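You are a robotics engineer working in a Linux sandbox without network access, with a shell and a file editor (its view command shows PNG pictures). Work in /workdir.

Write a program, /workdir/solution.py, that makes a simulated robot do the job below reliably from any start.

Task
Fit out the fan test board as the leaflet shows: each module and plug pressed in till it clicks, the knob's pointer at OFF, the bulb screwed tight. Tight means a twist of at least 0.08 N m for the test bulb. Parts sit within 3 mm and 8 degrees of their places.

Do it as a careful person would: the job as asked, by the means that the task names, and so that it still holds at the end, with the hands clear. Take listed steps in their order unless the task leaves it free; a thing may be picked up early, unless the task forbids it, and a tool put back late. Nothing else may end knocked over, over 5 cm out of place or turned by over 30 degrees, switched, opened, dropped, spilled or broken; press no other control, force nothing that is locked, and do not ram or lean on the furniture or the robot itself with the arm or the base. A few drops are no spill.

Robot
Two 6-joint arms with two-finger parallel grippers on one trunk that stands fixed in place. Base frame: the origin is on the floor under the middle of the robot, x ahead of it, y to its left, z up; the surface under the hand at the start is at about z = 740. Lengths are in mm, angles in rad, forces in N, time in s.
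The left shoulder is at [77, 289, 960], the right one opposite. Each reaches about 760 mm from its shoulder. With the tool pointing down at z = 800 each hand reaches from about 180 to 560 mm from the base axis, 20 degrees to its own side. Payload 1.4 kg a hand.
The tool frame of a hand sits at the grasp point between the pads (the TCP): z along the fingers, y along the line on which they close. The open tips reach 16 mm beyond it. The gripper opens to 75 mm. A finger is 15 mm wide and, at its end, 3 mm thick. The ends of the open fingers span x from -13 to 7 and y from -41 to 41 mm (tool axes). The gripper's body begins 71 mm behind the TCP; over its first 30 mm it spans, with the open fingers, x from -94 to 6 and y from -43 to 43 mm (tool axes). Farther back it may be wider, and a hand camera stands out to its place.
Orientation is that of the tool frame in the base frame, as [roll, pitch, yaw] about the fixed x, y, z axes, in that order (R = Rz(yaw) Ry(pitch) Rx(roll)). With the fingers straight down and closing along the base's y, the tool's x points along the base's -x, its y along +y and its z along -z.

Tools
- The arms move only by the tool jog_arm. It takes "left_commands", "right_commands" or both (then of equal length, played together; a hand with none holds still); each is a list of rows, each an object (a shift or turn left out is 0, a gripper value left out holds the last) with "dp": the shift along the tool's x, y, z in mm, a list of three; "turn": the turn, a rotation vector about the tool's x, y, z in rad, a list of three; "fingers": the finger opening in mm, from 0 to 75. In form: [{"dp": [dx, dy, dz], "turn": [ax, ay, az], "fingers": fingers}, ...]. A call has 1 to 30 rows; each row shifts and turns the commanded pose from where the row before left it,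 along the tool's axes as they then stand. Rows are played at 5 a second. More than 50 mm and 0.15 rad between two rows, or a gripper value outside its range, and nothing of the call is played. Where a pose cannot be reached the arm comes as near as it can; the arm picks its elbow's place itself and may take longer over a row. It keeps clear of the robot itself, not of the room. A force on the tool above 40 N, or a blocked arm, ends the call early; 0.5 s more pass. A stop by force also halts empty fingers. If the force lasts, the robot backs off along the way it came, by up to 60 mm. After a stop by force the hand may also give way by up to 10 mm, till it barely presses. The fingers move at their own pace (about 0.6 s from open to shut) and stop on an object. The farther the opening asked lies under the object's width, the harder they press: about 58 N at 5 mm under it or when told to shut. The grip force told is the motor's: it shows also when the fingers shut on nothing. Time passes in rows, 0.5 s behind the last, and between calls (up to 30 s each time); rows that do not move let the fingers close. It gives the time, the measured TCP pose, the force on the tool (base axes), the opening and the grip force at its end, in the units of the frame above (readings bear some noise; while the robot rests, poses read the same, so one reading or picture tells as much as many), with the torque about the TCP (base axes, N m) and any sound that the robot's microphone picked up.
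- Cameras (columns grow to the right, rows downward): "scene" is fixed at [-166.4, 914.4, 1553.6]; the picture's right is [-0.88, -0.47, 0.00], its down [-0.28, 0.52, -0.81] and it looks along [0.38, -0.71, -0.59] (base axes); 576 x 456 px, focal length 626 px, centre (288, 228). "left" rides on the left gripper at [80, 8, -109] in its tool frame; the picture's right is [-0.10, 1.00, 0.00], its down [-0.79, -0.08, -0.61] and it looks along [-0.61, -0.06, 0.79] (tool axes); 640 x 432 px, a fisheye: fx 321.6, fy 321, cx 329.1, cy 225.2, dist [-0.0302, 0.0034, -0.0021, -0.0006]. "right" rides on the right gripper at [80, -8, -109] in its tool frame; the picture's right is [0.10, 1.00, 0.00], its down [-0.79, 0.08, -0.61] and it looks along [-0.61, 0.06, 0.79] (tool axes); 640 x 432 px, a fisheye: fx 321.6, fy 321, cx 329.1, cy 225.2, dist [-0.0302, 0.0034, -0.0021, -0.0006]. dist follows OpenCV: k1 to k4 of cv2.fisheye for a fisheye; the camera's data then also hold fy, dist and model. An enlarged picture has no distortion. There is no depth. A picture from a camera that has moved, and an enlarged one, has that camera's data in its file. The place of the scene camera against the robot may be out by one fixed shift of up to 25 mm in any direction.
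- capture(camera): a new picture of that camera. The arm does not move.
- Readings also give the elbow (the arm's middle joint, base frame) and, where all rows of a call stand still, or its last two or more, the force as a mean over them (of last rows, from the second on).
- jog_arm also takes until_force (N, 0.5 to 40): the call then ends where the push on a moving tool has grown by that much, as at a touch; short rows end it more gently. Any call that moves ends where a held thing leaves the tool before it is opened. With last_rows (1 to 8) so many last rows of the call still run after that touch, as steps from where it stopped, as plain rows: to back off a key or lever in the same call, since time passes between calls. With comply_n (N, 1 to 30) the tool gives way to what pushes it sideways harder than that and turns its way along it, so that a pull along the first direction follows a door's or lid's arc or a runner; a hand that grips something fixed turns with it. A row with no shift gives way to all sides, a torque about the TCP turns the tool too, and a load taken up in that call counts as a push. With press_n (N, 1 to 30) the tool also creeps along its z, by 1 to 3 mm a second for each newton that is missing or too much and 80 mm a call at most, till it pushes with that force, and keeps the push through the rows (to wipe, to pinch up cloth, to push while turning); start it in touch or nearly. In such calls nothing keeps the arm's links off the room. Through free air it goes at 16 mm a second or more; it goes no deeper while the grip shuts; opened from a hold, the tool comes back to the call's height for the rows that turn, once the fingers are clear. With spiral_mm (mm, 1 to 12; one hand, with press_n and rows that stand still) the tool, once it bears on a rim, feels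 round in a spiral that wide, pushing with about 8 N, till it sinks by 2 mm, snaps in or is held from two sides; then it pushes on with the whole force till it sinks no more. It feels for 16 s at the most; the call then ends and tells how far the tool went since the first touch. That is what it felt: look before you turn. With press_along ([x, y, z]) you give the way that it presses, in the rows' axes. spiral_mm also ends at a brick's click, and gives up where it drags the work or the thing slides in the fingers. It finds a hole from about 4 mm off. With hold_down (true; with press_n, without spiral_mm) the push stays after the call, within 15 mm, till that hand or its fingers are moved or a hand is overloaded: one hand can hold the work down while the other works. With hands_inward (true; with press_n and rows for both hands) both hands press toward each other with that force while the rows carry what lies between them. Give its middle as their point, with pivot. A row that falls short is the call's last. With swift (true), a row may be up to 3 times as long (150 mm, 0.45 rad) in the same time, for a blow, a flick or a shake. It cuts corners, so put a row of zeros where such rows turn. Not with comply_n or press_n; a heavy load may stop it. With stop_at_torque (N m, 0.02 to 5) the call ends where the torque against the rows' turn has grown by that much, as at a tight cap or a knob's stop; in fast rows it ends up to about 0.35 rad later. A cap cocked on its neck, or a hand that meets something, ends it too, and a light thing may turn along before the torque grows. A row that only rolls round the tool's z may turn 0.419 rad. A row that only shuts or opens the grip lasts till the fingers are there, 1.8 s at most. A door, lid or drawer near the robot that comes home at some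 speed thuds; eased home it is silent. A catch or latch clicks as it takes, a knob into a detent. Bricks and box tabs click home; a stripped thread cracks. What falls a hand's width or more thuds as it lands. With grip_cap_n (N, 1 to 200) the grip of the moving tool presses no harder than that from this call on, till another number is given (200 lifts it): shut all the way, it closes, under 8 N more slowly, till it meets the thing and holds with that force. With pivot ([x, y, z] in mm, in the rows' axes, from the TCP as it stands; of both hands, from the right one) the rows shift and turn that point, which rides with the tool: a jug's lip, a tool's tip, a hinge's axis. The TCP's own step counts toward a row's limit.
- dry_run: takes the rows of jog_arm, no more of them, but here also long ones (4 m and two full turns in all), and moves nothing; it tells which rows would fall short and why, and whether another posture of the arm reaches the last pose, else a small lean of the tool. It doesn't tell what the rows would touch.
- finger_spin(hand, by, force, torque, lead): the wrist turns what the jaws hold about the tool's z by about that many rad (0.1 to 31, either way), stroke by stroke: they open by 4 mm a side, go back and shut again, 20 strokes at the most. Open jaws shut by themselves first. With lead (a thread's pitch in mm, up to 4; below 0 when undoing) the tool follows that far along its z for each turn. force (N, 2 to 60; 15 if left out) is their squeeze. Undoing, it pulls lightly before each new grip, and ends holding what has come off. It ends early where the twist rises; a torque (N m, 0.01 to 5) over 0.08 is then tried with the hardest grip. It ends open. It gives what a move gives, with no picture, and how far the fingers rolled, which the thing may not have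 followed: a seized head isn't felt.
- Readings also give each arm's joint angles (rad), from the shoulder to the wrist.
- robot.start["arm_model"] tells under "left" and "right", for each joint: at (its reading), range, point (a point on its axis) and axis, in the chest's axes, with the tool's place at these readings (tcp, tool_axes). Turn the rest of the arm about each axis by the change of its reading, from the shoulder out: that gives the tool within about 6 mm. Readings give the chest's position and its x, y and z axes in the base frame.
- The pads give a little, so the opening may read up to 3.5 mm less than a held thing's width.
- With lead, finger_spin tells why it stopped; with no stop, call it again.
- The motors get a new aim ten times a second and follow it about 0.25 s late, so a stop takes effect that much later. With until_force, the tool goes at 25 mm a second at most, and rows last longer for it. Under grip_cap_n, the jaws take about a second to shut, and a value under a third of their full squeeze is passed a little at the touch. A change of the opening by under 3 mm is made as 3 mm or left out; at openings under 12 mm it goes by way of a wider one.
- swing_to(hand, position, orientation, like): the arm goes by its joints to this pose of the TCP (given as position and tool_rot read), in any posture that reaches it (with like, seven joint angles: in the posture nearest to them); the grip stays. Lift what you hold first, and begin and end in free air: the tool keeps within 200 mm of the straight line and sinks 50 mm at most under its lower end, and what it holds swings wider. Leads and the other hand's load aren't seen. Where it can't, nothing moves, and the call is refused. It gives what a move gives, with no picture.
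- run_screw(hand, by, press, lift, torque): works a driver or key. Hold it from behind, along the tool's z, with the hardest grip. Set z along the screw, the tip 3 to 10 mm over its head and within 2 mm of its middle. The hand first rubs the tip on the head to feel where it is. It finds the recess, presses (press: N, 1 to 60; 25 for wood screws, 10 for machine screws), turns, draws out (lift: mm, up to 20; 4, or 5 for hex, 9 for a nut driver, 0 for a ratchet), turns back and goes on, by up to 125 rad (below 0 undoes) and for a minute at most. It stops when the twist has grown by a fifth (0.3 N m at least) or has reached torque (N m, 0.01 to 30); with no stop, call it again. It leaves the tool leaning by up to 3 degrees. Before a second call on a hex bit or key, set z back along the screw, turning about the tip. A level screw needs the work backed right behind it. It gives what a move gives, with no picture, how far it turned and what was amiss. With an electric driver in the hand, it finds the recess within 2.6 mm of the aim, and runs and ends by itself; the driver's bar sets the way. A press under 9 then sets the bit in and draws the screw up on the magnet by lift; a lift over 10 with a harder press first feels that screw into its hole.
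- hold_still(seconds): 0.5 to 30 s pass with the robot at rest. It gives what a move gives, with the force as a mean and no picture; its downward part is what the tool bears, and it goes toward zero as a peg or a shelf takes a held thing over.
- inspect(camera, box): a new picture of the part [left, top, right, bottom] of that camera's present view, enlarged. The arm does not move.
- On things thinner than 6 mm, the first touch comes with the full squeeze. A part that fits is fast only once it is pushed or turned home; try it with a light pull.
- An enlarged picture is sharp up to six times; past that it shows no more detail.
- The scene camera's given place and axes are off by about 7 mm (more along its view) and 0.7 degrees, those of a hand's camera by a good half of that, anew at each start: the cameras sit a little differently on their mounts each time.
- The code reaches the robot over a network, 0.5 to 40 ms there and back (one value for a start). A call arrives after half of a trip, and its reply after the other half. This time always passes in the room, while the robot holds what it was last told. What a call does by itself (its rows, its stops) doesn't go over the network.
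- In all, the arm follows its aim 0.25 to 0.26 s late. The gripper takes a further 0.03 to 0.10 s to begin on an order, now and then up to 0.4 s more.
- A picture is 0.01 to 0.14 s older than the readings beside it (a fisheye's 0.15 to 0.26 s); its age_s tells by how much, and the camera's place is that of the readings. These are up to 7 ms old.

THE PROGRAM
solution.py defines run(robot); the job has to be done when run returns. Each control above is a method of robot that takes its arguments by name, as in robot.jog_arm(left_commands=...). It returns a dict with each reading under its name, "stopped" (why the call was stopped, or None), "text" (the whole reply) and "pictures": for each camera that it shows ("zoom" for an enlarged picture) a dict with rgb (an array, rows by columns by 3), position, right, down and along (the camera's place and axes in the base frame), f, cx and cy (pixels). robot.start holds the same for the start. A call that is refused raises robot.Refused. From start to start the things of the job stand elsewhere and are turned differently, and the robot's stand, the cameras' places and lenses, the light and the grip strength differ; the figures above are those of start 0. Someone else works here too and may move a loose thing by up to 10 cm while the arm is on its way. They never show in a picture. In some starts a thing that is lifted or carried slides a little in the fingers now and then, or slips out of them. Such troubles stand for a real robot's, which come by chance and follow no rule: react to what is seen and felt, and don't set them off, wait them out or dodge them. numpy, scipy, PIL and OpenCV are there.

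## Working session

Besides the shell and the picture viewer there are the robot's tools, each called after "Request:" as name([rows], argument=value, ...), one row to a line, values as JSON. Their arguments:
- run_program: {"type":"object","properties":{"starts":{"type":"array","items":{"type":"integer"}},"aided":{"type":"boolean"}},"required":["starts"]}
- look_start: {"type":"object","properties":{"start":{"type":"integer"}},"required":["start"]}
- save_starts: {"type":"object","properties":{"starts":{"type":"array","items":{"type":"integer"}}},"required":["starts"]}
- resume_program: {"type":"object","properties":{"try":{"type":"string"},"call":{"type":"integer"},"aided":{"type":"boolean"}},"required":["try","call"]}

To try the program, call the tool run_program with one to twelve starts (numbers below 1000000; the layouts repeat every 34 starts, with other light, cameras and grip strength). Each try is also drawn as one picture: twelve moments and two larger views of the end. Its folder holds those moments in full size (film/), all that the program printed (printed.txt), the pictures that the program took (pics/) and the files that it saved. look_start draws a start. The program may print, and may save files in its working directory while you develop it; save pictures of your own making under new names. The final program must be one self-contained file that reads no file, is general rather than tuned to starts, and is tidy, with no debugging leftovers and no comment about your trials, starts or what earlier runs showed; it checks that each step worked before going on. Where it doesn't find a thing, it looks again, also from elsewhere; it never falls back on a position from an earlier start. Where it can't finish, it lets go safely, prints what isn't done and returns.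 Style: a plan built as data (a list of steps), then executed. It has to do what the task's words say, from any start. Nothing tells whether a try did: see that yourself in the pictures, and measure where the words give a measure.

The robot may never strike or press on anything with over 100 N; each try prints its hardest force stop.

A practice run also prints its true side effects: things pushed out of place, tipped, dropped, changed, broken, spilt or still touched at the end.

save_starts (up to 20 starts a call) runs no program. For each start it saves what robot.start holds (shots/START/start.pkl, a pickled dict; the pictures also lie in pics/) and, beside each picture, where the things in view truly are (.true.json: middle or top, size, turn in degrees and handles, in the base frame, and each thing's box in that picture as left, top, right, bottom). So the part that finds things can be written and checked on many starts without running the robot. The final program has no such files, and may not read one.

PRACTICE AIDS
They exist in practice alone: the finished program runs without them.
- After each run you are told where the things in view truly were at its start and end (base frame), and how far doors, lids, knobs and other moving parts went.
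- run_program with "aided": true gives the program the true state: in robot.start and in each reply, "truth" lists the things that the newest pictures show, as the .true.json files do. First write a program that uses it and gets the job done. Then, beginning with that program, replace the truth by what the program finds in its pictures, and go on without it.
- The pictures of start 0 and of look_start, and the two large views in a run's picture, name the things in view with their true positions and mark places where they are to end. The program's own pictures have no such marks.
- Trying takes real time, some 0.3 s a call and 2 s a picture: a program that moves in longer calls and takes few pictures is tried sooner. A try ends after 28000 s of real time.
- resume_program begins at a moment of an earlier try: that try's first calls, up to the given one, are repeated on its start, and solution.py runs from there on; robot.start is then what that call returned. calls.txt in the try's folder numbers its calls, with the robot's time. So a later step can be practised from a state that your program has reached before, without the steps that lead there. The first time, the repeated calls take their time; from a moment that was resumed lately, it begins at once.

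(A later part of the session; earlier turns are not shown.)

```bash
cd /workdir && cat src/30_vision.py src/35_kinematics.py src/40_hand.py src/45_room.py
```

```text
# ---------------------------------------------------------------- fitting shapes to pictures

class View:
    """An undistorted picture with its camera's pose and the things that may hide part of it."""

    def __init__(self, picture, camera, hand, white):
        self.rgb, self.f, self.white = picture["rgb"], picture["f"], np.float32(white)
        self.middle = np.array([picture["cx"], picture["cy"]]) - 0.5
        self.size = np.array(self.rgb.shape[1::-1])
        self.camera, self.eye, self.hand, self.covers = camera, camera[:3, 3], hand, []
        self.levels, self.maps = {}, {}

    def level(self, k):
        """Brightness and two colour differences, at 1 / 2 ** k of the full size."""
        if k not in self.levels:
            if k:
                self.levels[k] = cv2.pyrDown(self.level(k - 1))
            else:
                smooth = cv2.GaussianBlur(self.rgb.astype(np.float32), (0, 0), 0.7)
                self.levels[k] = cv2.transform(smooth, OPPONENT)
        return self.levels[k]

    def pixels(self, points):
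        c = apply(inv(self.camera), points)
        return c[..., :2] / np.maximum(c[..., 2:], 1) * self.f + self.middle

    def ground(self, uv, z):
        """The points at the height z that show at these pixels."""
        rays = np.concatenate([(uv - self.middle) / self.f, np.ones_like(uv[..., :1])], -1) @ self.camera[:3, :3].T
        return self.eye + rays * ((z - self.eye[2]) / np.minimum(rays[..., 2:], -0.02))

    def shows(self, points, but=None):
        """Which points fall in the picture and are hidden by nothing."""
        uv = self.pixels(points)
        return ((uv > 3) & (uv < self.size - 4)).all(1) & unhidden(points, self.eye, self.hand + self.covers, but)

    def move(self, motion):
        """Puts the camera and its hand elsewhere."""
        self.camera = motion @ self.camera
        self.eye = self.camera[:3, 3]
        for thing, _ in self.hand:
            thing.pose = motion @ thing.pose

    def edges(self, shape, pose, most, but=None):
        """At most so many evenly spread edge samples of the shape that show, and the share that shows."""
        index, _ = shape.seen_from(apply(inv(pose), self.eye))
        if len(index) > most:
            total = np.cumsum(shape.weights[index])
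            index = index[np.searchsorted(total, (np.arange(most) + 0.5) / most * total[-1])]
        good = self.shows(apply(pose, shape.points[index]), but=but)
        return index[good], good.mean() if len(good) else 0.0

    def lines(self, shape, pose, index):
        """Pixels and normals of edge samples, and how a twist of the shape moves them along the normals."""
        T = inv(self.camera) @ pose
        local = shape.points[index]
        c, d = apply(T, local), shape.tangents[index] @ T[:3, :3].T
        flat = c[:, :2] / c[:, 2:]
        along = unit(d[:, :2] - flat * d[:, 2:])
        normal = np.c_[-along[:, 1], along[:, 0]]
        pull = (np.c_[normal, -(normal * flat).sum(1)] * self.f / c[:, 2:]) @ T[:3, :3]
        return flat * self.f + self.middle, normal, np.c_[pull, np.cross(local, pull)]

    def crossings(self, uv, normal, reach):
        """Offsets and strengths of the picture's edges across each line, within reach pixels."""
        k = int(np.clip(math.floor(math.log2(reach / 7)), 0, 3))
        step = 2 ** k * 0.7
        count = int(reach / step) + 2
        offsets = np.arange(-count, count + 1) * step
        along = np.c_[normal[:, 1], -normal[:, 0]] * 2 ** k * 1.3
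        base = uv[:, None] + offsets[:, None] * normal[:, None]
        left, mid, right = (cv2.remap(self.level(k), ((base + s * along[:, None]) / 2 ** k).astype(np.float32), None,
                                      cv2.INTER_LINEAR, borderMode=cv2.BORDER_REPLICATE) for s in (-1, 0, 1))
        profile = (left + mid + right) / 3
        across = np.linalg.norm(profile[:, 2:] - profile[:, :-2], axis=2) / 1.4
        aslant = np.linalg.norm(left - right, axis=2)[:, 2:-2] / 2.6
        a, b, c = across[:, :-2], across[:, 1:-1], across[:, 2:]
        peak = (b > a) & (b >= c)
        fine = np.where(peak, 0.5 * (a - c) / np.minimum(a - 2 * b + c, -1e-9), 0)
        grain = 0.022 * (profile[:, 2:-2, 0] + 14)
        strength = peak * b ** 2 / (b ** 2 + 4 * aslant ** 2 + grain ** 2) * np.sqrt(b / (b.max(1, keepdims=True) + 1e-9))
        return offsets[2:-2] + fine * step, strength


Fit = namedtuple("Fit", "pose score information shown")


def fit_shape(views, shape, pose, prior, reach, but=None, most=220, riders=()):
    """Refines a pose on the edges in the views, searching reach mm at first.

    prior is the information matrix of pose, in the shape's frame; riders are things that move with it.
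    """
    members = [(shape, np.eye(4), but)] + [(t.shape, inv(pose) @ t.pose, t) for t in riders]
    T, score, shown, information = pose, 0.0, 0.0, np.zeros((6, 6))
    for stage, span in enumerate([reach * 0.45 ** k for k in range(6) if reach * 0.45 ** k > 0.55] + [0.5, 0.5]):
        if stage % 2 == 0:
            samples = [[view.edges(s, T @ place, most if s is shape else 90, own) for s, place, own in members] for view in views]
            shown = max(sample[0][1] for sample in samples)
        rows = []
        for view, sample in zip(views, samples):
            lines = [view.lines(s, T @ place, index) for (s, place, _), (index, _) in zip(members, sample)]
            uv, normal = (np.vstack([line[k] for line in lines]) for k in (0, 1))
            if len(uv) >= 8:
                pixels = max(span * view.f / norm(apply(T, shape.centre) - view.eye), 2.2)
                slopes = np.vstack([line[2] @ adjoint(inv(member[1])) for line, member in zip(lines, members)])
                rows.append((slopes, *view.crossings(uv, normal, pixels * 1.3), pixels / 2))
        if not rows:
            return Fit(T, 0.0, np.zeros((6, 6)), 0.0)
        x, away = np.zeros(6), twist_of(inv(pose) @ T)
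        for _ in range(5):
            information, push, hits = np.zeros((6, 6)), np.zeros(6), []
            for slopes, offsets, strength, sigma in rows:
                w = strength * np.exp(-0.5 * ((offsets - (slopes @ x)[:, None]) / sigma) ** 2)
                total = w.sum(1)
                goal = (w * offsets).sum(1) / (total + 1e-9)
                weight = total / (total + 0.2) / (4 * sigma ** 2)
                information += slopes.T @ (slopes * weight[:, None])
                push += slopes.T @ (goal * weight)
                hits.append(w.max(1))
            x = np.linalg.solve(information + prior, push - prior @ away)
        T = T @ twist(x)
        score = float(np.concatenate(hits).mean())
    return Fit(T, score, information, shown)


# ---------------------------------------------------------------- the arms' geometry

SIDES = {"left": 1, "right": -1}
DOWN = np.diag([-1.0, 1.0, -1.0])
JOINT_LOW = np.array([-2.5, -1.45, 0.5, -1.49, 0.1, -2.01])
JOINT_HIGH = np.array([2.9, 1.98, 2.95, 1.49, 3.04, 2.01])
FOREARM, FOREARM_RISE = math.hypot(245, 60), math.atan2(60, 245)
GEAR_GIVE = np.radians([0, 0.05, 0, 0.31, 0.88, 0])


def chain(side, q):
    """The tool's pose, and a point and the axis of each joint, at the joint angles q."""
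    R1 = rz(-side * q[..., 0])
    R2, R3, R4 = (R1 @ ry(q[..., 1:k + 2].sum(-1) - k * np.pi / 2) for k in range(3))
    R6 = R4 @ rx(side * (q[..., 4] - np.pi / 2)) @ rz(side * q[..., 5])
    p1 = np.broadcast_to([60, 300.0 * side, 960], R1.shape[:-1])
    p2 = p1 + 20 * R1[..., 0]
    p3 = p2 + 264 * R2[..., 2]
    p4 = p3 + R3 @ [245, 0, 60]
    p5 = p4 - 74 * R4[..., 2]
    axes = [-side * R1[..., 2], R1[..., 1], R1[..., 1], R1[..., 1], side * R4[..., 0], side * R6[..., 2]]
    return frame(R6 @ DOWN, p5 + R6 @ [-44, 0, -166.3]), np.stack([p1, p2, p3, p4, p5, p5], -2), np.stack(axes, -2)


def angles(side, T):
    """The joint angles, elbow up, that give the tool's pose T; NaN beyond the arm's length."""
    wrist = apply(T, [-44, 0, -166.3]) - [60, 300.0 * side, 960]
    bearing = heading(wrist)
    R = rz(-bearing) @ T[..., :3, :3] @ DOWN
    pitch, roll = np.arctan2(R[..., 0, 2], R[..., 2, 2]), -np.arcsin(np.clip(R[..., 1, 2], -1, 1))
    spin = heading((rx(-roll) @ ry(-pitch) @ R)[..., 0])
    out, up = norm(wrist[..., :2]) - 20 + 74 * np.sin(pitch), wrist[..., 2] + 74 * np.cos(pitch)
    cosine = (out * out + up * up - 264 ** 2 - FOREARM ** 2) / (2 * 264 * FOREARM)
    bend = np.arccos(np.where(abs(cosine) < 1, cosine, np.nan))
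    shoulder = np.arctan2(out, up) - np.arctan2(FOREARM * np.sin(bend), 264 + FOREARM * cosine)
    elbow = bend + FOREARM_RISE
    return np.stack([-side * bearing, shoulder, elbow, wrap(pitch - shoulder - elbow + np.pi), side * roll + np.pi / 2, side * spin], -1)


def jacobian(side, q, point=(0, 0, 0)):
    """How a point of the tool's frame shifts, and the tool turns, with each joint."""
    T, points, axes = chain(side, q)
    return np.concatenate([np.cross(axes, apply(T, point)[..., None, :] - points), axes], -1).swapaxes(-1, -2)


def load(side, q):
    """The torques (N m) of the arm's own weight."""
    T, points, axes = chain(side, q)
    weights = np.triu(np.tile([0, 1.4, 1.0, 0.47, 0.4, 0.8], (6, 1))) * 9.81e-3
    centres = np.concatenate([(points[..., :-1, :] + points[..., 1:, :]) / 2, apply(T, [[-38, 0, -100]])], -2)
    moments = weights @ centres - weights.sum(1)[:, None] * points
    return axes[..., 1] * moments[..., 0] - axes[..., 0] * moments[..., 1]


def sag(side, q):
    """How far the gears give under that weight."""
    torque = load(side, q)
    return GEAR_GIVE * torque + np.radians([0, 0, 0, 0.11, 0, 0]) * np.tanh(torque / 0.05)


def pointing(position, yaw=0.0, tilt=0.0):
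    """A tool pose with the fingers closing level, leaning by tilt from straight down towards yaw."""
    return frame(rz(yaw) @ ry(-tilt) @ DOWN, position)


class Calibration:
    """What lies between an arm's readings and the truth: joint zeros, camera mount and base."""

    SPREAD = np.r_[np.radians([1.5, 1, 1, 3, 1.5, 1.5]), 1.5, 1.5, 5, np.radians([0.3] * 3), 3, 3, 5, np.radians([0.4, 0.5])]

    def __init__(self, side, errors=np.zeros(17)):
        self.side, self.errors = side, errors
        right, along = unit(np.array([-0.0979 * side, 0.9952, 0])), unit(np.array([-0.6095, -0.06 * side, 0.7905]))
        down = unit(np.cross(along, right))
        self.mount = frame(np.c_[np.cross(down, along), down, along], [80, 8 * side, -109.3]) @ twist(errors[6:12])
        shoulder = shift(60, 300 * side, 960)
        self.base = shoulder @ twist(np.r_[errors[12:16], errors[16] + math.radians(-1.2), 0]) @ inv(shoulder)

    def tool(self, q):
        return self.base @ chain(self.side, q + self.errors[:6] + sag(self.side, q))[0]

    def joints(self, T):
        """The joint readings at which the tool truly has the pose T; NaN out of reach."""
        q = angles(self.side, inv(self.base) @ T) - self.errors[:6]
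        q = q - sag(self.side, q)
        return np.where(((q > JOINT_LOW) & (q < JOINT_HIGH)).all(-1, keepdims=True), q, np.nan)


Sighting = namedtuple("Sighting", "hand q seen information")


def calibrate(sightings, board):
    """Fits both arms' errors and the level board's pose to sightings of the board."""
    def misfit(hand, errors, moved):
        model = Calibration(SIDES[hand], errors)
        q, seen = (np.array([s[k] for s in sightings if s.hand == hand]) for k in (1, 2))
        return twist_of(inv(model.tool(q) @ model.mount @ seen) @ board @ frame(rz(moved[3]), moved[:3]))

    x, step, slop = np.zeros(38), 1e-5, np.radians([0.08, 0.04, 0.04, 0.04, 0.05, 0.05])
    spread = np.r_[Calibration.SPREAD, Calibration.SPREAD, 100, 100, 1e-3, 1]
    for _ in range(5):
        normal, push = np.diag(1 / spread ** 2), -x / spread ** 2
        for k, hand in enumerate(SIDES):
            index = np.r_[np.arange(17) + 17 * k, 34:38]
            r = np.stack([misfit(hand, y[:17], y[17:]) for y in x[index] + np.vstack([np.zeros(21), np.eye(21) * step])], -1)
            for s, off, J in zip([s for s in sightings if s.hand == hand], r[..., 0], (r[..., 1:] - r[..., :1]) / step):
                W = np.linalg.inv(np.linalg.inv(s.information) + J[:, :6] * slop ** 2 @ J[:, :6].T)
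                W = W / (1 + off @ W @ off / 12)
                normal[np.ix_(index, index)] += J.T @ W @ J
                push[index] -= J.T @ W @ off
        x = x + np.linalg.solve(normal, push)
    models = {hand: Calibration(side, x[17 * k:17 * k + 17]) for k, (hand, side) in enumerate(SIDES.items())}
    return models, board @ frame(rz(x[37]), x[34:37])


# ---------------------------------------------------------------- the hand's shape

FINGER = np.array([(16, -6.5, 2.8), (5, -17, 4.6), (-5, -26, 6.8), (-21, -41, 12), (-33, -53, 17), (-48, -93, 23), (-60, -93, 23)])


def finger_shape(sign):
    """A finger with its pad in the plane y = 0; FINGER lists z, its back edge's x and its thickness."""
    rings = [at(rect(6.5 - back, thick, (6.5 + back) / 2, sign * thick / 2), z) for z, back, thick in FINGER[::-1]]
    return Shape([rings[k:k + 2] for k in range(len(rings) - 1)], spacing=20)


def finger_points():
    points = []
    for z in (16, 12, 8, 3, -3, -10, -18, -27, -37, -48, -60):
        back, thick = (np.interp(-z, -FINGER[:, 0], FINGER[:, k]) for k in (1, 2))
        points.append(grid(np.linspace(back, 6.5, 3 + int((6.5 - back) / 18)), [0, thick], [z]))
    return np.vstack(points)


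FINGER_SHAPES = {sign: finger_shape(sign) for sign in (-1, 1)}
FINGER_POINTS = finger_points()
PALM = Shape([prism(rect(101, 110, -44, 0), -90, -52), lathe([(31, -200), (31, -88)], -44, 0, 8)], spacing=1e4)
HAND_BALLS = np.array([*np.c_[grid([-82, -56, -30, -4], [-32, 0, 32], [-76]), np.full(12, 15)], (-80, 0, -98, 20),
                       *[(-44, 0, z, 31) for z in (-105, -135, -166)],
                       *[(x, 8, -119, 7) for x in range(-5, 80, 12)], (87, 8, -118, 14.5)], float)
LINK_RADII = np.array([42, 42, 42, 42, 45, 45, 45, 48, 55, 48, 48])


def hand_balls(T, gap, side):
    """Centres and radii of balls that cover the fingers and the hand with its camera."""
    across = np.multiply.outer(gap, [[0, 0.5, 0]])
    fingers = np.concatenate([FINGER_POINTS + across, FINGER_POINTS * [1, -1, 1] - across], -2)
    centres = np.concatenate([apply(T, fingers), apply(T, HAND_BALLS[:, :3] * [1, side, 1])], -2)
    return centres, np.r_[np.zeros(2 * len(FINGER_POINTS)), HAND_BALLS[:, 3]]


def arm_balls(model, q, gap):
    """The same for the hand and the whole arm."""
    T, points, axes = chain(model.side, q + model.errors[:6] + sag(model.side, q))
    hand, radii = hand_balls(T, gap, model.side)
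    shoulder, elbow, wrist, neck = (points[..., k, :] for k in (1, 2, 3, 4))
    links = [neck + model.side * s * axes[..., 4, :] for s in (45, 72)] + [(neck + wrist) / 2]
    links += [wrist + s / 5 * (elbow - wrist) for s in range(6)] + [elbow + s * (shoulder - elbow) for s in (0.3, 0.6)]
    return apply(model.base, np.concatenate([hand, np.stack(links, -2)], -2)), np.r_[radii, LINK_RADII]


def finger_covers(T, gap, margin):
    fingers = [Thing("finger", T @ shift(y=sign * gap / 2), shape) for sign, shape in FINGER_SHAPES.items()]
    return [(thing, margin) for thing in [Thing("palm", T, PALM), *fingers]]


# ---------------------------------------------------------------- what is in the way

def block(x, y, z):
    return Shape([prism(rect(x[1] - x[0], y[1] - y[0], sum(x) / 2, sum(y) / 2), *z)], spacing=1e4)


BEAM = Thing("beam", np.eye(4), block((-200, 142), (-520, 520), (700, 893)), 10)
LEAFLET = Shape([[np.c_[np.full(3, x), [(150, 0), (340, 0), (315, 252)]] for x in (-208, 212)]], spacing=1e4)
NEIGHBOURS = [((-900, -428), (-200, 140), (0, 60)), ((-900, -445), (140, 380), (0, 260)), ((-430, -366), (-82, -4), (0, 40)),
              ((-423, -359), (48, 112), (0, 47)), ((-405, -377), (66, 94), (0, 142)), ((-400, -357), (-155, -129), (0, 20))]
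TABLE_LOW, TABLE_HIGH = np.array([-420, -255]), np.array([520, 380])


def furniture(board):
    """The work place that the board is screwed to, with the next work place to its left."""
    bench = board @ shift(z=TABLE - PLATE)
    return [BEAM, Thing("table", bench, block((-1000, 560), (-262, 420), (-50, 0))),
            Thing("wall", bench, block((TABLE_HIGH[0], 900), (-1000, 600), (-50, 900)), 2),
            Thing("leaflet", bench, LEAFLET, 4), Thing("board", board, BOARD_BOX),
            Thing("brackets", bench, block((-162, 178), (-12, 12), (0, 7))),
            *[Thing("neighbour", bench, block(*box), 3) for box in NEIGHBOURS]]


def clearance(centres, radii, things, far=40.0):
    """For each set of balls, how near it comes to the things; far at the most."""
    flat = centres.reshape(-1, 3)
    radii = np.broadcast_to(radii, centres.shape[:-1]).ravel()
    gaps = np.full(len(flat), far)
    for thing in things:
        shape = thing.shape
        index = np.flatnonzero(norm(flat - thing.middle) < shape.radius + radii + far + thing.pad)
        local = apply(inv(thing.pose), flat[index])
        rough = norm(np.maximum(abs(local - shape.centre) - (shape.high - shape.centre), 0)) - radii[index] - thing.pad
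        near = rough < gaps[index]
        if near.any():
            index = index[near]
            fine = shape.distance(local[near]) - radii[index] - thing.pad
            gaps[index] = np.minimum(gaps[index], np.where(rough[near] > -radii[index] - thing.pad, np.maximum(fine, rough[near]), fine))
    return gaps.reshape(centres.shape[:-1]).min(-1)


def apart(centres, radii, other_centres, other_radii):
    """For each set of balls, how near it comes to another set; only every few of the fingers' points count."""
    mine, theirs = ((r > 0) | (np.arange(len(r)) % 7 == 0) for r in (radii, other_radii))
    distances = cdist(centres[..., mine, :].reshape(-1, 3), other_centres[theirs]) - np.maximum(other_radii[theirs], 8)
    return (distances.min(1).reshape(*centres.shape[:-2], -1) - np.maximum(radii[mine], 8)).min(-1)
```

```bash
cd /workdir && cat src/47_find.py src/50_arm.py
```

```text
# ---------------------------------------------------------------- finding parts in pictures

def level_prior(shape, pose, mm, degrees):
    """Information on a shape's pose whose middle is known to so many mm and degrees along the base's axes."""
    A = adjoint(frame(pose[:3, :3]) @ frame(p=-shape.centre))
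    return A.T @ stiffness(mm, degrees) @ A


def ridges(view, k):
    """How much of an edge lies near each pixel of a level, for eight directions, with a border of 64 pixels."""
    if k not in view.maps:
        gx, gy = (cv2.Sobel(view.level(k), cv2.CV_32F, *axes, scale=1 / 8) for axes in ((1, 0), (0, 1)))
        a, b = (gx * gx - gy * gy).sum(2), 2 * (gx * gy).sum(2)
        power = np.hypot(a, b) + 1e-6
        sharp = power / (power + (0.022 * (view.level(k)[..., 0] + 14)) ** 2) * np.sqrt(power / cv2.dilate(power, np.ones((5, 5))))
        maps = []
        for angle in np.arange(8) * np.pi / 4:
            ridge = cv2.dilate(sharp * np.maximum((a * math.cos(angle) + b * math.sin(angle)) / power, 0) ** 2, np.ones((3, 3)))
            maps.append(np.pad(cv2.GaussianBlur(ridge, (0, 0), 0.8) - 0.5 * cv2.blur(ridge, (19, 19)), 64))
        view.maps[k] = np.float32(maps)
    return view.maps[k]


def tints(view):
    """Hue and brightness against the table near by, at half the size."""
    if "tints" not in view.maps:
        rgb = cv2.pyrDown(view.rgb.astype(np.float32)) / view.white + 1
        bright = rgb.mean(2, keepdims=True)
        wood = np.exp(-np.square((rgb / bright - TABLE_HUE) / 0.05).sum(2, keepdims=True)) + 1e-4
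        coarse = cv2.GaussianBlur(cv2.resize(np.dstack([bright * wood, wood]), (40, 40), interpolation=cv2.INTER_AREA), (0, 0), 5)
        light = cv2.resize(coarse[..., 0] / coarse[..., 1], rgb.shape[1::-1])
        view.maps["tints"] = np.float32(np.dstack([rgb / bright, np.log(bright[..., 0] / light)]))
    return view.maps["tints"]


@cache
def core(shape):
    """Points well inside a shape."""
    points = grid(*np.linspace(shape.low, shape.high, 11).T)
    points = points[shape.distance(points) < -3.5]
    return points[np.linspace(0, len(points) - 1, 40).astype(int)]


def colour_match(view, kind, pose):
    """From 0 to 1, how well the picture has the kind's colour where the part would be."""
    uv = np.clip(view.pixels(apply(pose, core(SHAPES[kind]))), 0, view.size - 1).astype(int) // 2
    seen, colour = tints(view)[uv[:, 1], uv[:, 0]], np.array(LOOKS[kind][0])
    hue = colour[:3] - 1
    share = np.clip((seen[:, :3] - 1) @ hue / (hue @ hue), 0.65, 1.4)
    astray = norm(seen[:, :3] - 1 - share[:, None] * hue) / (0.055 + 0.13 * norm(hue))
    lighter = seen[:, 3] - math.log(colour[3])
    dark = np.where(lighter > 0, lighter / (0.22 if colour[3] > 0.85 else 0.4), lighter / (0.3 if colour[3] > 0.85 else 0.9))
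    return np.sort(np.exp(-0.5 * (astray ** 2 + dark ** 2)))[16:].mean()


@cache
def outline(shape, direction):
    """A few edge samples that show from a direction."""
    index = shape.seen_from(shape.centre + 350 * unit(np.array(direction, float)))[0]
    total = np.cumsum(shape.weights[index])
    return index[np.searchsorted(total, (np.arange(64) + 0.5) / 64 * total[-1])]


def slide(view, shape, poses, reach):
    """Shifts each pose, level and by up to reach mm, to where its edges lie best; gives the scores and the poses."""
    middles = apply(poses, shape.centre)
    scale = view.f / norm(middles[0] - view.eye)
    k = int(np.clip(round(math.log2(scale / 0.85)), 0, 3))
    index = np.array([outline(shape, tuple(d)) for d in np.rint(4 * unit(apply(inv(poses), view.eye) - shape.centre)).tolist()])
    uv, ahead = (view.pixels(apply(poses, shape.points[index] + s * shape.tangents[index])) / 2 ** k for s in (0, 1))
    maps = ridges(view, k)
    height, width = maps.shape[1:]
    span = min(int(reach * scale / 2 ** k), 30)
    offsets = grid(*[np.arange(-span, span + 1, 2)] * 2).astype(int)
    cells = np.clip(np.rint(uv) + 64, 31, [width - 32, height - 32]).astype(int)
    slants = (np.rint(heading(ahead - uv) / (np.pi / 8)).astype(int) + 4) % 8
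    scores = maps.take(((slants * height + cells[..., 1]) * width + cells[..., 0])[..., None] + offsets @ [1, width]).mean(1)
    moved = view.ground(view.pixels(middles) + offsets[scores.argmax(1)] * 2 ** k, middles[:, 2:])
    return scores.max(1), frame(p=moved - middles) @ poses


def lies(kind, usual):
    """The ways in which a part may lie: the usual ones, or all of them."""
    poses = rests(kind)
    if kind == "capacitor":
        poses = [*poses, *[shift(z=20) @ frame(ry(a)) @ frame(p=-SHAPES[kind].centre) for a in (0.85, 2.2)]]
    return poses[:2 if kind in ("bulb", "capacitor", "fuse carrier") else 1] if usual else poses


def guesses(view, kinds, uv, floor, usual):
    """The kinds and poses that may explain what shows round a pixel, the likeliest first."""
    found = []
    for kind in kinds:
        shape = SHAPES[kind]
        for rest in lies(kind, usual):
            upright = abs(rest[2, 2]) > 0.99
            count = 1 if upright and not LOOKS[kind][1] else 26 // (LOOKS[kind][1] if upright else 1)
            place = view.ground(uv, floor + apply(rest, shape.centre)[2]) * [1, 1, 0] + floor * UP
            scores, poses = slide(view, shape, frame(rz(np.arange(count) * np.pi / 13), place) @ rest, 0.8 * shape.radius + 3)
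            pose = poses[scores.argmax()]
            found.append((scores.max() * (0.25 + colour_match(view, kind, pose)), kind, pose))
    return sorted(found, key=lambda guess: -guess[0])


def best_turn(views, kind, pose, prior, but=None):
    """The best fit among the turns of a part about its own axis that look nearly alike."""
    count = {"knob": 12, "capacitor": 6, "bulb": 1}.get(kind, 2 if LOOKS[kind][1] == 1 else 1)
    turns = frame(rz(np.arange(count) * 2 * np.pi / max(LOOKS[kind][1], 1) / count))
    return max((fit_shape(views, SHAPES[kind], pose @ T, adjoint(T).T @ prior @ adjoint(T), 2.5, but=but) for T in turns),
               key=lambda fit: fit.score)


def recognise(view, kinds, uv, floor=TABLE, usual=True):
    """The merit, kind and pose of the part that shows round a pixel."""
    best = (0, None, None)
    ranked = guesses(view, kinds, uv, floor, usual)[:4]
    for rank, kind, pose in ranked:
        if rank > max(0.2, 0.62 * ranked[0][0]):
            shape = SHAPES[kind]
            fit = fit_shape([view], shape, pose, level_prior(shape, pose, (5, 5, 1.5), (4, 4, 12)), 4.5, most=120)
            merit = fit.score * (0.35 + 0.65 * colour_match(view, kind, fit.pose)) * min(1, fit.shown + 0.35)
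            best = max(best, (merit * (shape.radius / 30) ** 0.15, kind, fit.pose), key=lambda entry: entry[0])
    return best


def paint(mask, view, shape, pose):
    corners = apply(pose, shape.corners)
    if len(corners) <= 8:
        corners = np.linspace(corners[:, None], corners, 12).reshape(-1, 3)
    corners = corners[apply(inv(view.camera), corners)[:, 2] > 15]
    if len(corners) > 2:
        cv2.fillConvexPoly(mask, cv2.convexHull(np.int32(view.pixels(corners) / 2)), 1)


def spots(view, explained):
    """Pixels round which there are edges that none of the explained things account for."""
    mask = np.zeros(view.level(1).shape[:2], np.uint8)
    for thing in explained:
        paint(mask, view, thing.shape, thing.pose)
    edges = np.maximum(ridges(view, 1).max(0)[64:-64, 64:-64] - 0.3, 0) * (1 - cv2.dilate(mask, np.ones((7, 7))))
    size = view.f / (view.eye[2] - TABLE) / 2
    density = cv2.GaussianBlur(edges, (0, 0), 11 * size)
    peaks = (density == cv2.dilate(density, np.ones((int(16 * size) | 1,) * 2))) & (density > 0.025)
    return np.argwhere(peaks)[:, ::-1] * 2.0


def find_parts(views, wanted, board, known, usual=True):
    """Looks in the views for the wanted kinds, among all that the known things don't account for."""
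    found, wanted = [], list(wanted)
    solid = [t for t in known if t.kind not in ("table", "wall", "beam")]
    hidden = [t for t in solid if t.kind not in RACKS and (usual or t.kind != "board")]
    seeds = []
    for view in views:
        view.covers = [(t, -1.0) for t in solid]
        for uv in spots(view, [t for t, _ in view.hand] + hidden):
            place = view.ground(uv, TABLE + 15)
            on_table = apply(inv(board), place)[:2]
            if (on_table > TABLE_LOW - 25).all() and (on_table < TABLE_HIGH + 10).all():
                seeds.append((unit(view.eye - place)[2] * min(1, np.minimum(uv, view.size - uv).min() / 70), view, uv))
    seeds.sort(key=lambda seed: -seed[0])
    results = {}
    for least in (0.62, 0.52, 0.42):
        for n, (_, view, uv) in enumerate(seeds):
            if not wanted or any(t.shape.hides(apply(inv(t.pose), view.ground(uv[None], TABLE)), apply(inv(t.pose), view.eye), 3)[0] for t in found):
                continue
            if n not in results or results[n][0] > 0.3:
                floors = [TABLE] + [PLATE + 8] * (not usual and BOARD_BOX.distance(apply(inv(board), view.ground(uv[None], PLATE)))[0] < 25)
                results[n] = max((recognise(view, sorted(set(wanted)), uv, floor, usual) for floor in floors), key=lambda entry: entry[0])
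            merit, kind, pose = results[n]
            if merit > least and clearance(apply(pose, core(SHAPES[kind])), 0, [t for t in solid + found if t.kind not in RACKS]) > -1:
                found.append(Thing(kind, best_turn([view], kind, pose, level_prior(SHAPES[kind], pose, 2, (6, 6, 12))).pose))
                found[-1].merit = merit
                wanted.remove(kind)
                for other in views:
                    other.covers.append((found[-1], 0.5))
    return found


def find_racks(views, board):
    """The two racks to the right of the board."""
    racks = []
    for kind, (place, shape) in RACKS.items():
        guess = board @ shift(*place, TABLE - PLATE)
        fits = []
        for view in sorted(views, key=lambda view: -view.edges(shape, guess, 40)[1] - unit(view.eye - guess[:3, 3])[2])[:3]:
            scores, poses = slide(view, shape, guess @ frame(rz(np.radians(np.arange(-9, 10, 1.5)))), 30)
            pose = poses[scores.argmax()]
            fits.append(fit_shape([view], shape, pose, stiffness((5, 5, 0.7), (0.5, 0.5, 3)), 4))
        fit = max(fits, key=lambda fit: fit.score * fit.shown)
        racks.append(Thing(kind, fit.pose, shape) if fit.score > 0.45 else Thing(kind, guess, shape, 15))
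    return racks


# ---------------------------------------------------------------- moving an arm

JOINT_DRAG = np.radians([0.55, 0.66, 0.3, 1.15, 1.25, 0.9])
LOAD_DRAG = np.radians([0, 0.105, 0.13, 0.2, 0.2, 0])
LOAD_DROOP = np.radians([0, 0.028, 0.035, 0, 0, 0])
JOINT_STICK = np.radians([0.1, 0.2, 0.15, 0.05, 0.02, 0.02])
JOINT_LAG = np.array([0.06, 0.06, 0.06, 0.15, 0.15, 0.15])
JOINT_SPRING = np.array([80, 80, 80, 10, 10, 10])
GEAR_PLAY = np.radians([0.18, 0, 0, 0, 0, 0])
ROW_TIME = 0.2


class Trouble(Exception):
    """A step didn't go as it should."""


class Arm:
    """One arm with its hand and camera. Poses are true ones, joint angles are as they read at ease."""

    def __init__(self, robot, hand):
        self.robot, self.hand, self.side = robot, hand, SIDES[hand]
        self.model = Calibration(self.side)
        self.lens, self.white = robot.start["pictures"][hand], np.ones(3)
        self.q = self.command = self.read(robot.start)
        self.flank, self.more_drag, self.more_droop = np.zeros((3, 6))
        self.gap, self.reply = robot.start[hand + "_grip_width"], robot.start
        self.part, self.held, self.source, self.heard = None, np.eye(4), np.eye(4), []

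    def read(self, reply):
        """The joint angles that agree best with the joint and the tool readings."""
        q = np.delete(np.array(reply[self.hand + "_joint angles"], float), 2)
        told = frame(Rotation.from_euler("xyz", reply[self.hand + "_tool_rot"]).as_matrix(), reply[self.hand + "_position"])
        weights = np.array([3.3] * 3 + [1100] * 3)
        J = jacobian(self.side, q) * weights[:, None]
        return q + np.linalg.solve(J.T @ J + np.eye(6) * 1700 ** 2, J.T @ (offset(chain(self.side, q)[0], told) * weights))

    def note(self, reply, idle=False):
        """Takes in a reply. Motors that pull read ahead of their links; idle joints are known to have stayed."""
        q = self.read(reply)
        lead = self.command - self.holding(q)
        q = q - GEAR_PLAY * np.tanh(lead / math.radians(0.16)) - GEAR_GIVE * JOINT_SPRING * lead
        self.q = np.where(idle & (abs(q - self.q) < math.radians(0.15)), self.q, q)
        self.gap, self.reply = reply[self.hand + "_grip_width"], reply
        if reply.get("heard"):
            self.heard.append(reply["heard"])
        if self.part:
            self.part.pose = self.tool @ self.held

    @property
    def tool(self):
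        return self.model.tool(self.q)

    def slopes(self, point):
        """How a point of the tool's frame shifts, and the tool turns, with each joint."""
        return jacobian(self.side, self.q + self.model.errors[:6], point)

    def drag(self, q):
        """How far each joint trails its command."""
        return JOINT_DRAG + LOAD_DRAG * abs(load(self.side, q)) + self.more_drag

    def holding(self, q):
        """The command under which the joints rest at q with no pull either way."""
        weight = 8e-9 * self.part.shape.volume if self.part else 0
        return q - LOAD_DROOP * load(self.side, q) - self.more_droop + weight * jacobian(self.side, q, (0, 0, 20))[..., 2, :] / JOINT_SPRING

    def pushing(self, q, force, point=(0, 0, 8)):
        """The command under which the tool, held at q, presses down with force N through a point of its frame."""
        levers = jacobian(self.side, q + self.model.errors[:6], point)[..., 2, :] / 1000
        return self.holding(q) - force * levers * (1 / JOINT_SPRING + GEAR_GIVE)

    def resting(self, q, way):
        """The command that holds q with the play taken up on the flank that the last motion, which went this way, has left."""
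        self.flank = np.where(abs(way) > 0.5, np.sign(way), self.flank)
        return self.holding(q) + 1.9 * GEAR_PLAY * self.flank

    def reach(self, T):
        q = self.model.joints(T)
        if np.isnan(q).any():
            raise Trouble("out of reach")
        return q

    def send(self, commands, fingers=None, idle=False, **options):
        """Plays joint commands, a row each, or more where a row would be too long."""
        commands = np.array([self.command, *commands])
        poses = chain(self.side, commands)[0]
        steps = twist_of(inv(poses[:-1]) @ poses[1:])
        counts = 1 + np.maximum(norm(steps[:, :3]) / 45, norm(steps[:, 3:]) / 0.135).astype(int)
        commands = np.vstack([np.linspace(a, b, n + 1)[1:] for a, b, n in zip(commands, commands[1:], counts)])
        for batch in np.array_split(commands, math.ceil(len(commands) / 30)):
            poses = chain(self.side, np.vstack([self.command, batch]))[0]
            rows = [{"dp": step[:3].tolist(), "turn": step[3:].tolist()} for step in twist_of(inv(poses[:-1]) @ poses[1:])]
            if fingers is not None:
                rows[0]["fingers"] = float(fingers)
            reply = self.robot.jog_arm(**{self.hand + "_commands": rows}, **options)
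            self.command = self.holding(self.read(reply)) if reply["stopped"] else batch[-1]
            self.note(reply, idle)
            if reply["stopped"]:
                self.anchor()
                raise Trouble(f"the {self.hand} arm was stopped: {reply['stopped']}")

    def anchor(self):
        """Sets the robot's commanded pose, which rows only shift and turn, to a known one where the arm is."""
        self.command = self.holding(self.q)
        T = chain(self.side, self.command)[0]
        with suppress(self.robot.Refused):
            self.note(self.robot.swing_to(hand=self.hand, position=T[:3, 3].tolist(), like=np.insert(self.command, 2, 0).tolist(),
                                          orientation=Rotation.from_matrix(T[:3, :3]).as_euler("xyz").tolist()))

    def follow(self, path, speed, fingers=None, force=0):
        """Runs along joint angles that are given closely, leading the joints by their friction and lag, and pressing down with force N."""
        poses = chain(self.side, path)[0]
        steps = twist_of(inv(poses[:-1]) @ poses[1:])
        length = np.r_[0, np.cumsum(np.max([norm(steps[:, :3]), 330 * norm(steps[:, 3:]), 260 * abs(np.diff(path, axis=0)).max(1)], 0))]
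        count = 3 + int(length[-1] / (speed * ROW_TIME))
        strides = np.minimum(np.minimum(np.arange(count), np.arange(count)[::-1]) + 0.7, 3)
        marks = np.r_[0, np.cumsum(strides)] / strides.sum() * length[-1]
        path = np.array([np.interp(marks, length, column) for column in path.T]).T
        rate = np.diff(path, axis=0) / ROW_TIME
        way = np.tanh(np.diff(path, axis=0) / strides[:, None] * strides.sum() / math.radians(0.2))
        commands = self.pushing(path[1:], force) + way * self.drag(path[1:])
        commands[:-1] += (rate[:-1] + rate[1:]) / 2 * JOINT_LAG
        self.send([*commands, commands[-1], self.resting(path[-1], way[-1])], fingers)
        if speed > 35 and not force:
            self.learn(way[-1] * (abs(way[-1]) > 0.9), path[-1], 0.2)

    def glide(self, goal, speed=60.0, fingers=None):
        """Moves the tool straight to the pose goal."""
        self.follow(self.reach(between(self.tool, goal, np.linspace(0, 1, 12))), speed, fingers)

    def learn(self, way, goal, rate):
        """Takes a shortfall in free air as a sign of more friction, or of a pull against that way."""
        short = rate / 2 * np.clip(way * (goal - self.q), -0.006, 0.006)
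        self.more_drag = np.clip(self.more_drag + short, -0.3 * JOINT_DRAG - 0.002, 0.4 * JOINT_DRAG + 0.002)
        self.more_droop = np.clip(self.more_droop - way * short, -0.005, 0.005)

    def nudge(self, step, boldness=0):
        """Turns joints by small angles against their friction, and tells which of them stuck."""
        way, before = np.sign(step) * (abs(step) > math.radians(0.04)), self.q
        kick = self.holding(before) + way * (abs(step) + self.drag(before) + JOINT_STICK + boldness)
        self.send(np.where(way != 0, [kick, kick, kick, self.resting(before + step, way)], self.command), idle=way == 0)
        self.learn(way * [1, 0, 0, 1, 1, 1], before + step, 0.4)
        return (way * (self.q - before) < np.minimum(0.3 * abs(step), 0.002)) & (way != 0)

    def settle(self, goal, held=np.eye(4), mm=(0.7, 0.7, 1.2), degrees=(1, 1, 0.8), tries=6, slant=(0, 0)):
        """Nudges the arm till the frame held, given in the tool's, is at goal within mm and degrees along the base's axes.

        With slant, the goal shifts sideways by so much for each mm that the frame is too high.
        """
        weights, boldness = np.diag(1 / np.r_[mm, np.radians(degrees)]), np.zeros(6)
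        weights[:2, 2] = -np.divide(slant, mm[:2])
        for attempt in range(tries + 1):
            off = weights @ offset(self.tool @ held, goal)
            if abs(off).max() < 1 or attempt == tries:
                return abs(off).max()
            J = weights @ self.slopes(held[:3, 3])
            for joints in ([3], [4], [3, 4], [3, 4, 5], [0, 3, 4, 5], [1, 3, 4, 5], [2, 3, 4, 5], [0, 1, 3, 4, 5], range(6)):
                step = np.zeros(6)
                step[joints] = np.linalg.solve(J[:, joints].T @ J[:, joints] + np.eye(len(joints)) * 30 ** 2, J[:, joints].T @ off)
                if abs(off - J @ step).max() < 0.7:
                    break
            boldness = (boldness + np.maximum(JOINT_STICK, 0.0015)) * self.nudge(step, boldness)

    def grip(self, opening, **options):
        self.send([self.command], opening, **options)

    def shoot(self, points):
        """An enlarged picture that takes in the points, as far as the camera sees them."""
        c = apply(inv(self.tool @ self.model.mount), points)
        aside = np.minimum(np.arctan2(norm(c[:, :2]), c[:, 2]), 0.8)
        uv = unit(c[:, :2]) * (aside * self.lens["f"])[:, None] + [self.lens["cx"], self.lens["cy"]]
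        size = np.array(self.lens["rgb"].shape[1::-1])
        low = np.clip(uv.min(0), 0, size - 40)
        box = np.r_[low, np.clip(uv.max(0), low + 40, size)].round().astype(int)
        picture = self.robot.inspect(camera=self.hand, box=box.tolist())["pictures"]["zoom"]
        return View(picture, self.tool @ self.model.mount, finger_covers(self.tool, self.gap, 1.0), self.white)


def lazy_route(nodes, passable):
    """The shortest way from the first node to the second, trying only the links that it would take."""
    cost, tried = cdist(nodes * [1.6, 1.6, 1.2, 1, 1, 1], nodes * [1.6, 1.6, 1.2, 1, 1, 1]) + 0.5, set()
    for _ in range(150):
        before = dijkstra(cost, indices=1, return_predecessors=True)[1]
        if before[0] < 0:
            break
        way = [0]
        while way[-1] != 1:
            way.append(before[way[-1]])
        for a, b in zip(way, way[1:]):
            if (a, b) not in tried and not passable(nodes[a], nodes[b]):
                cost[a, b] = cost[b, a] = 0
                break
            tried.add((a, b))
        else:
            return way
    return None
```

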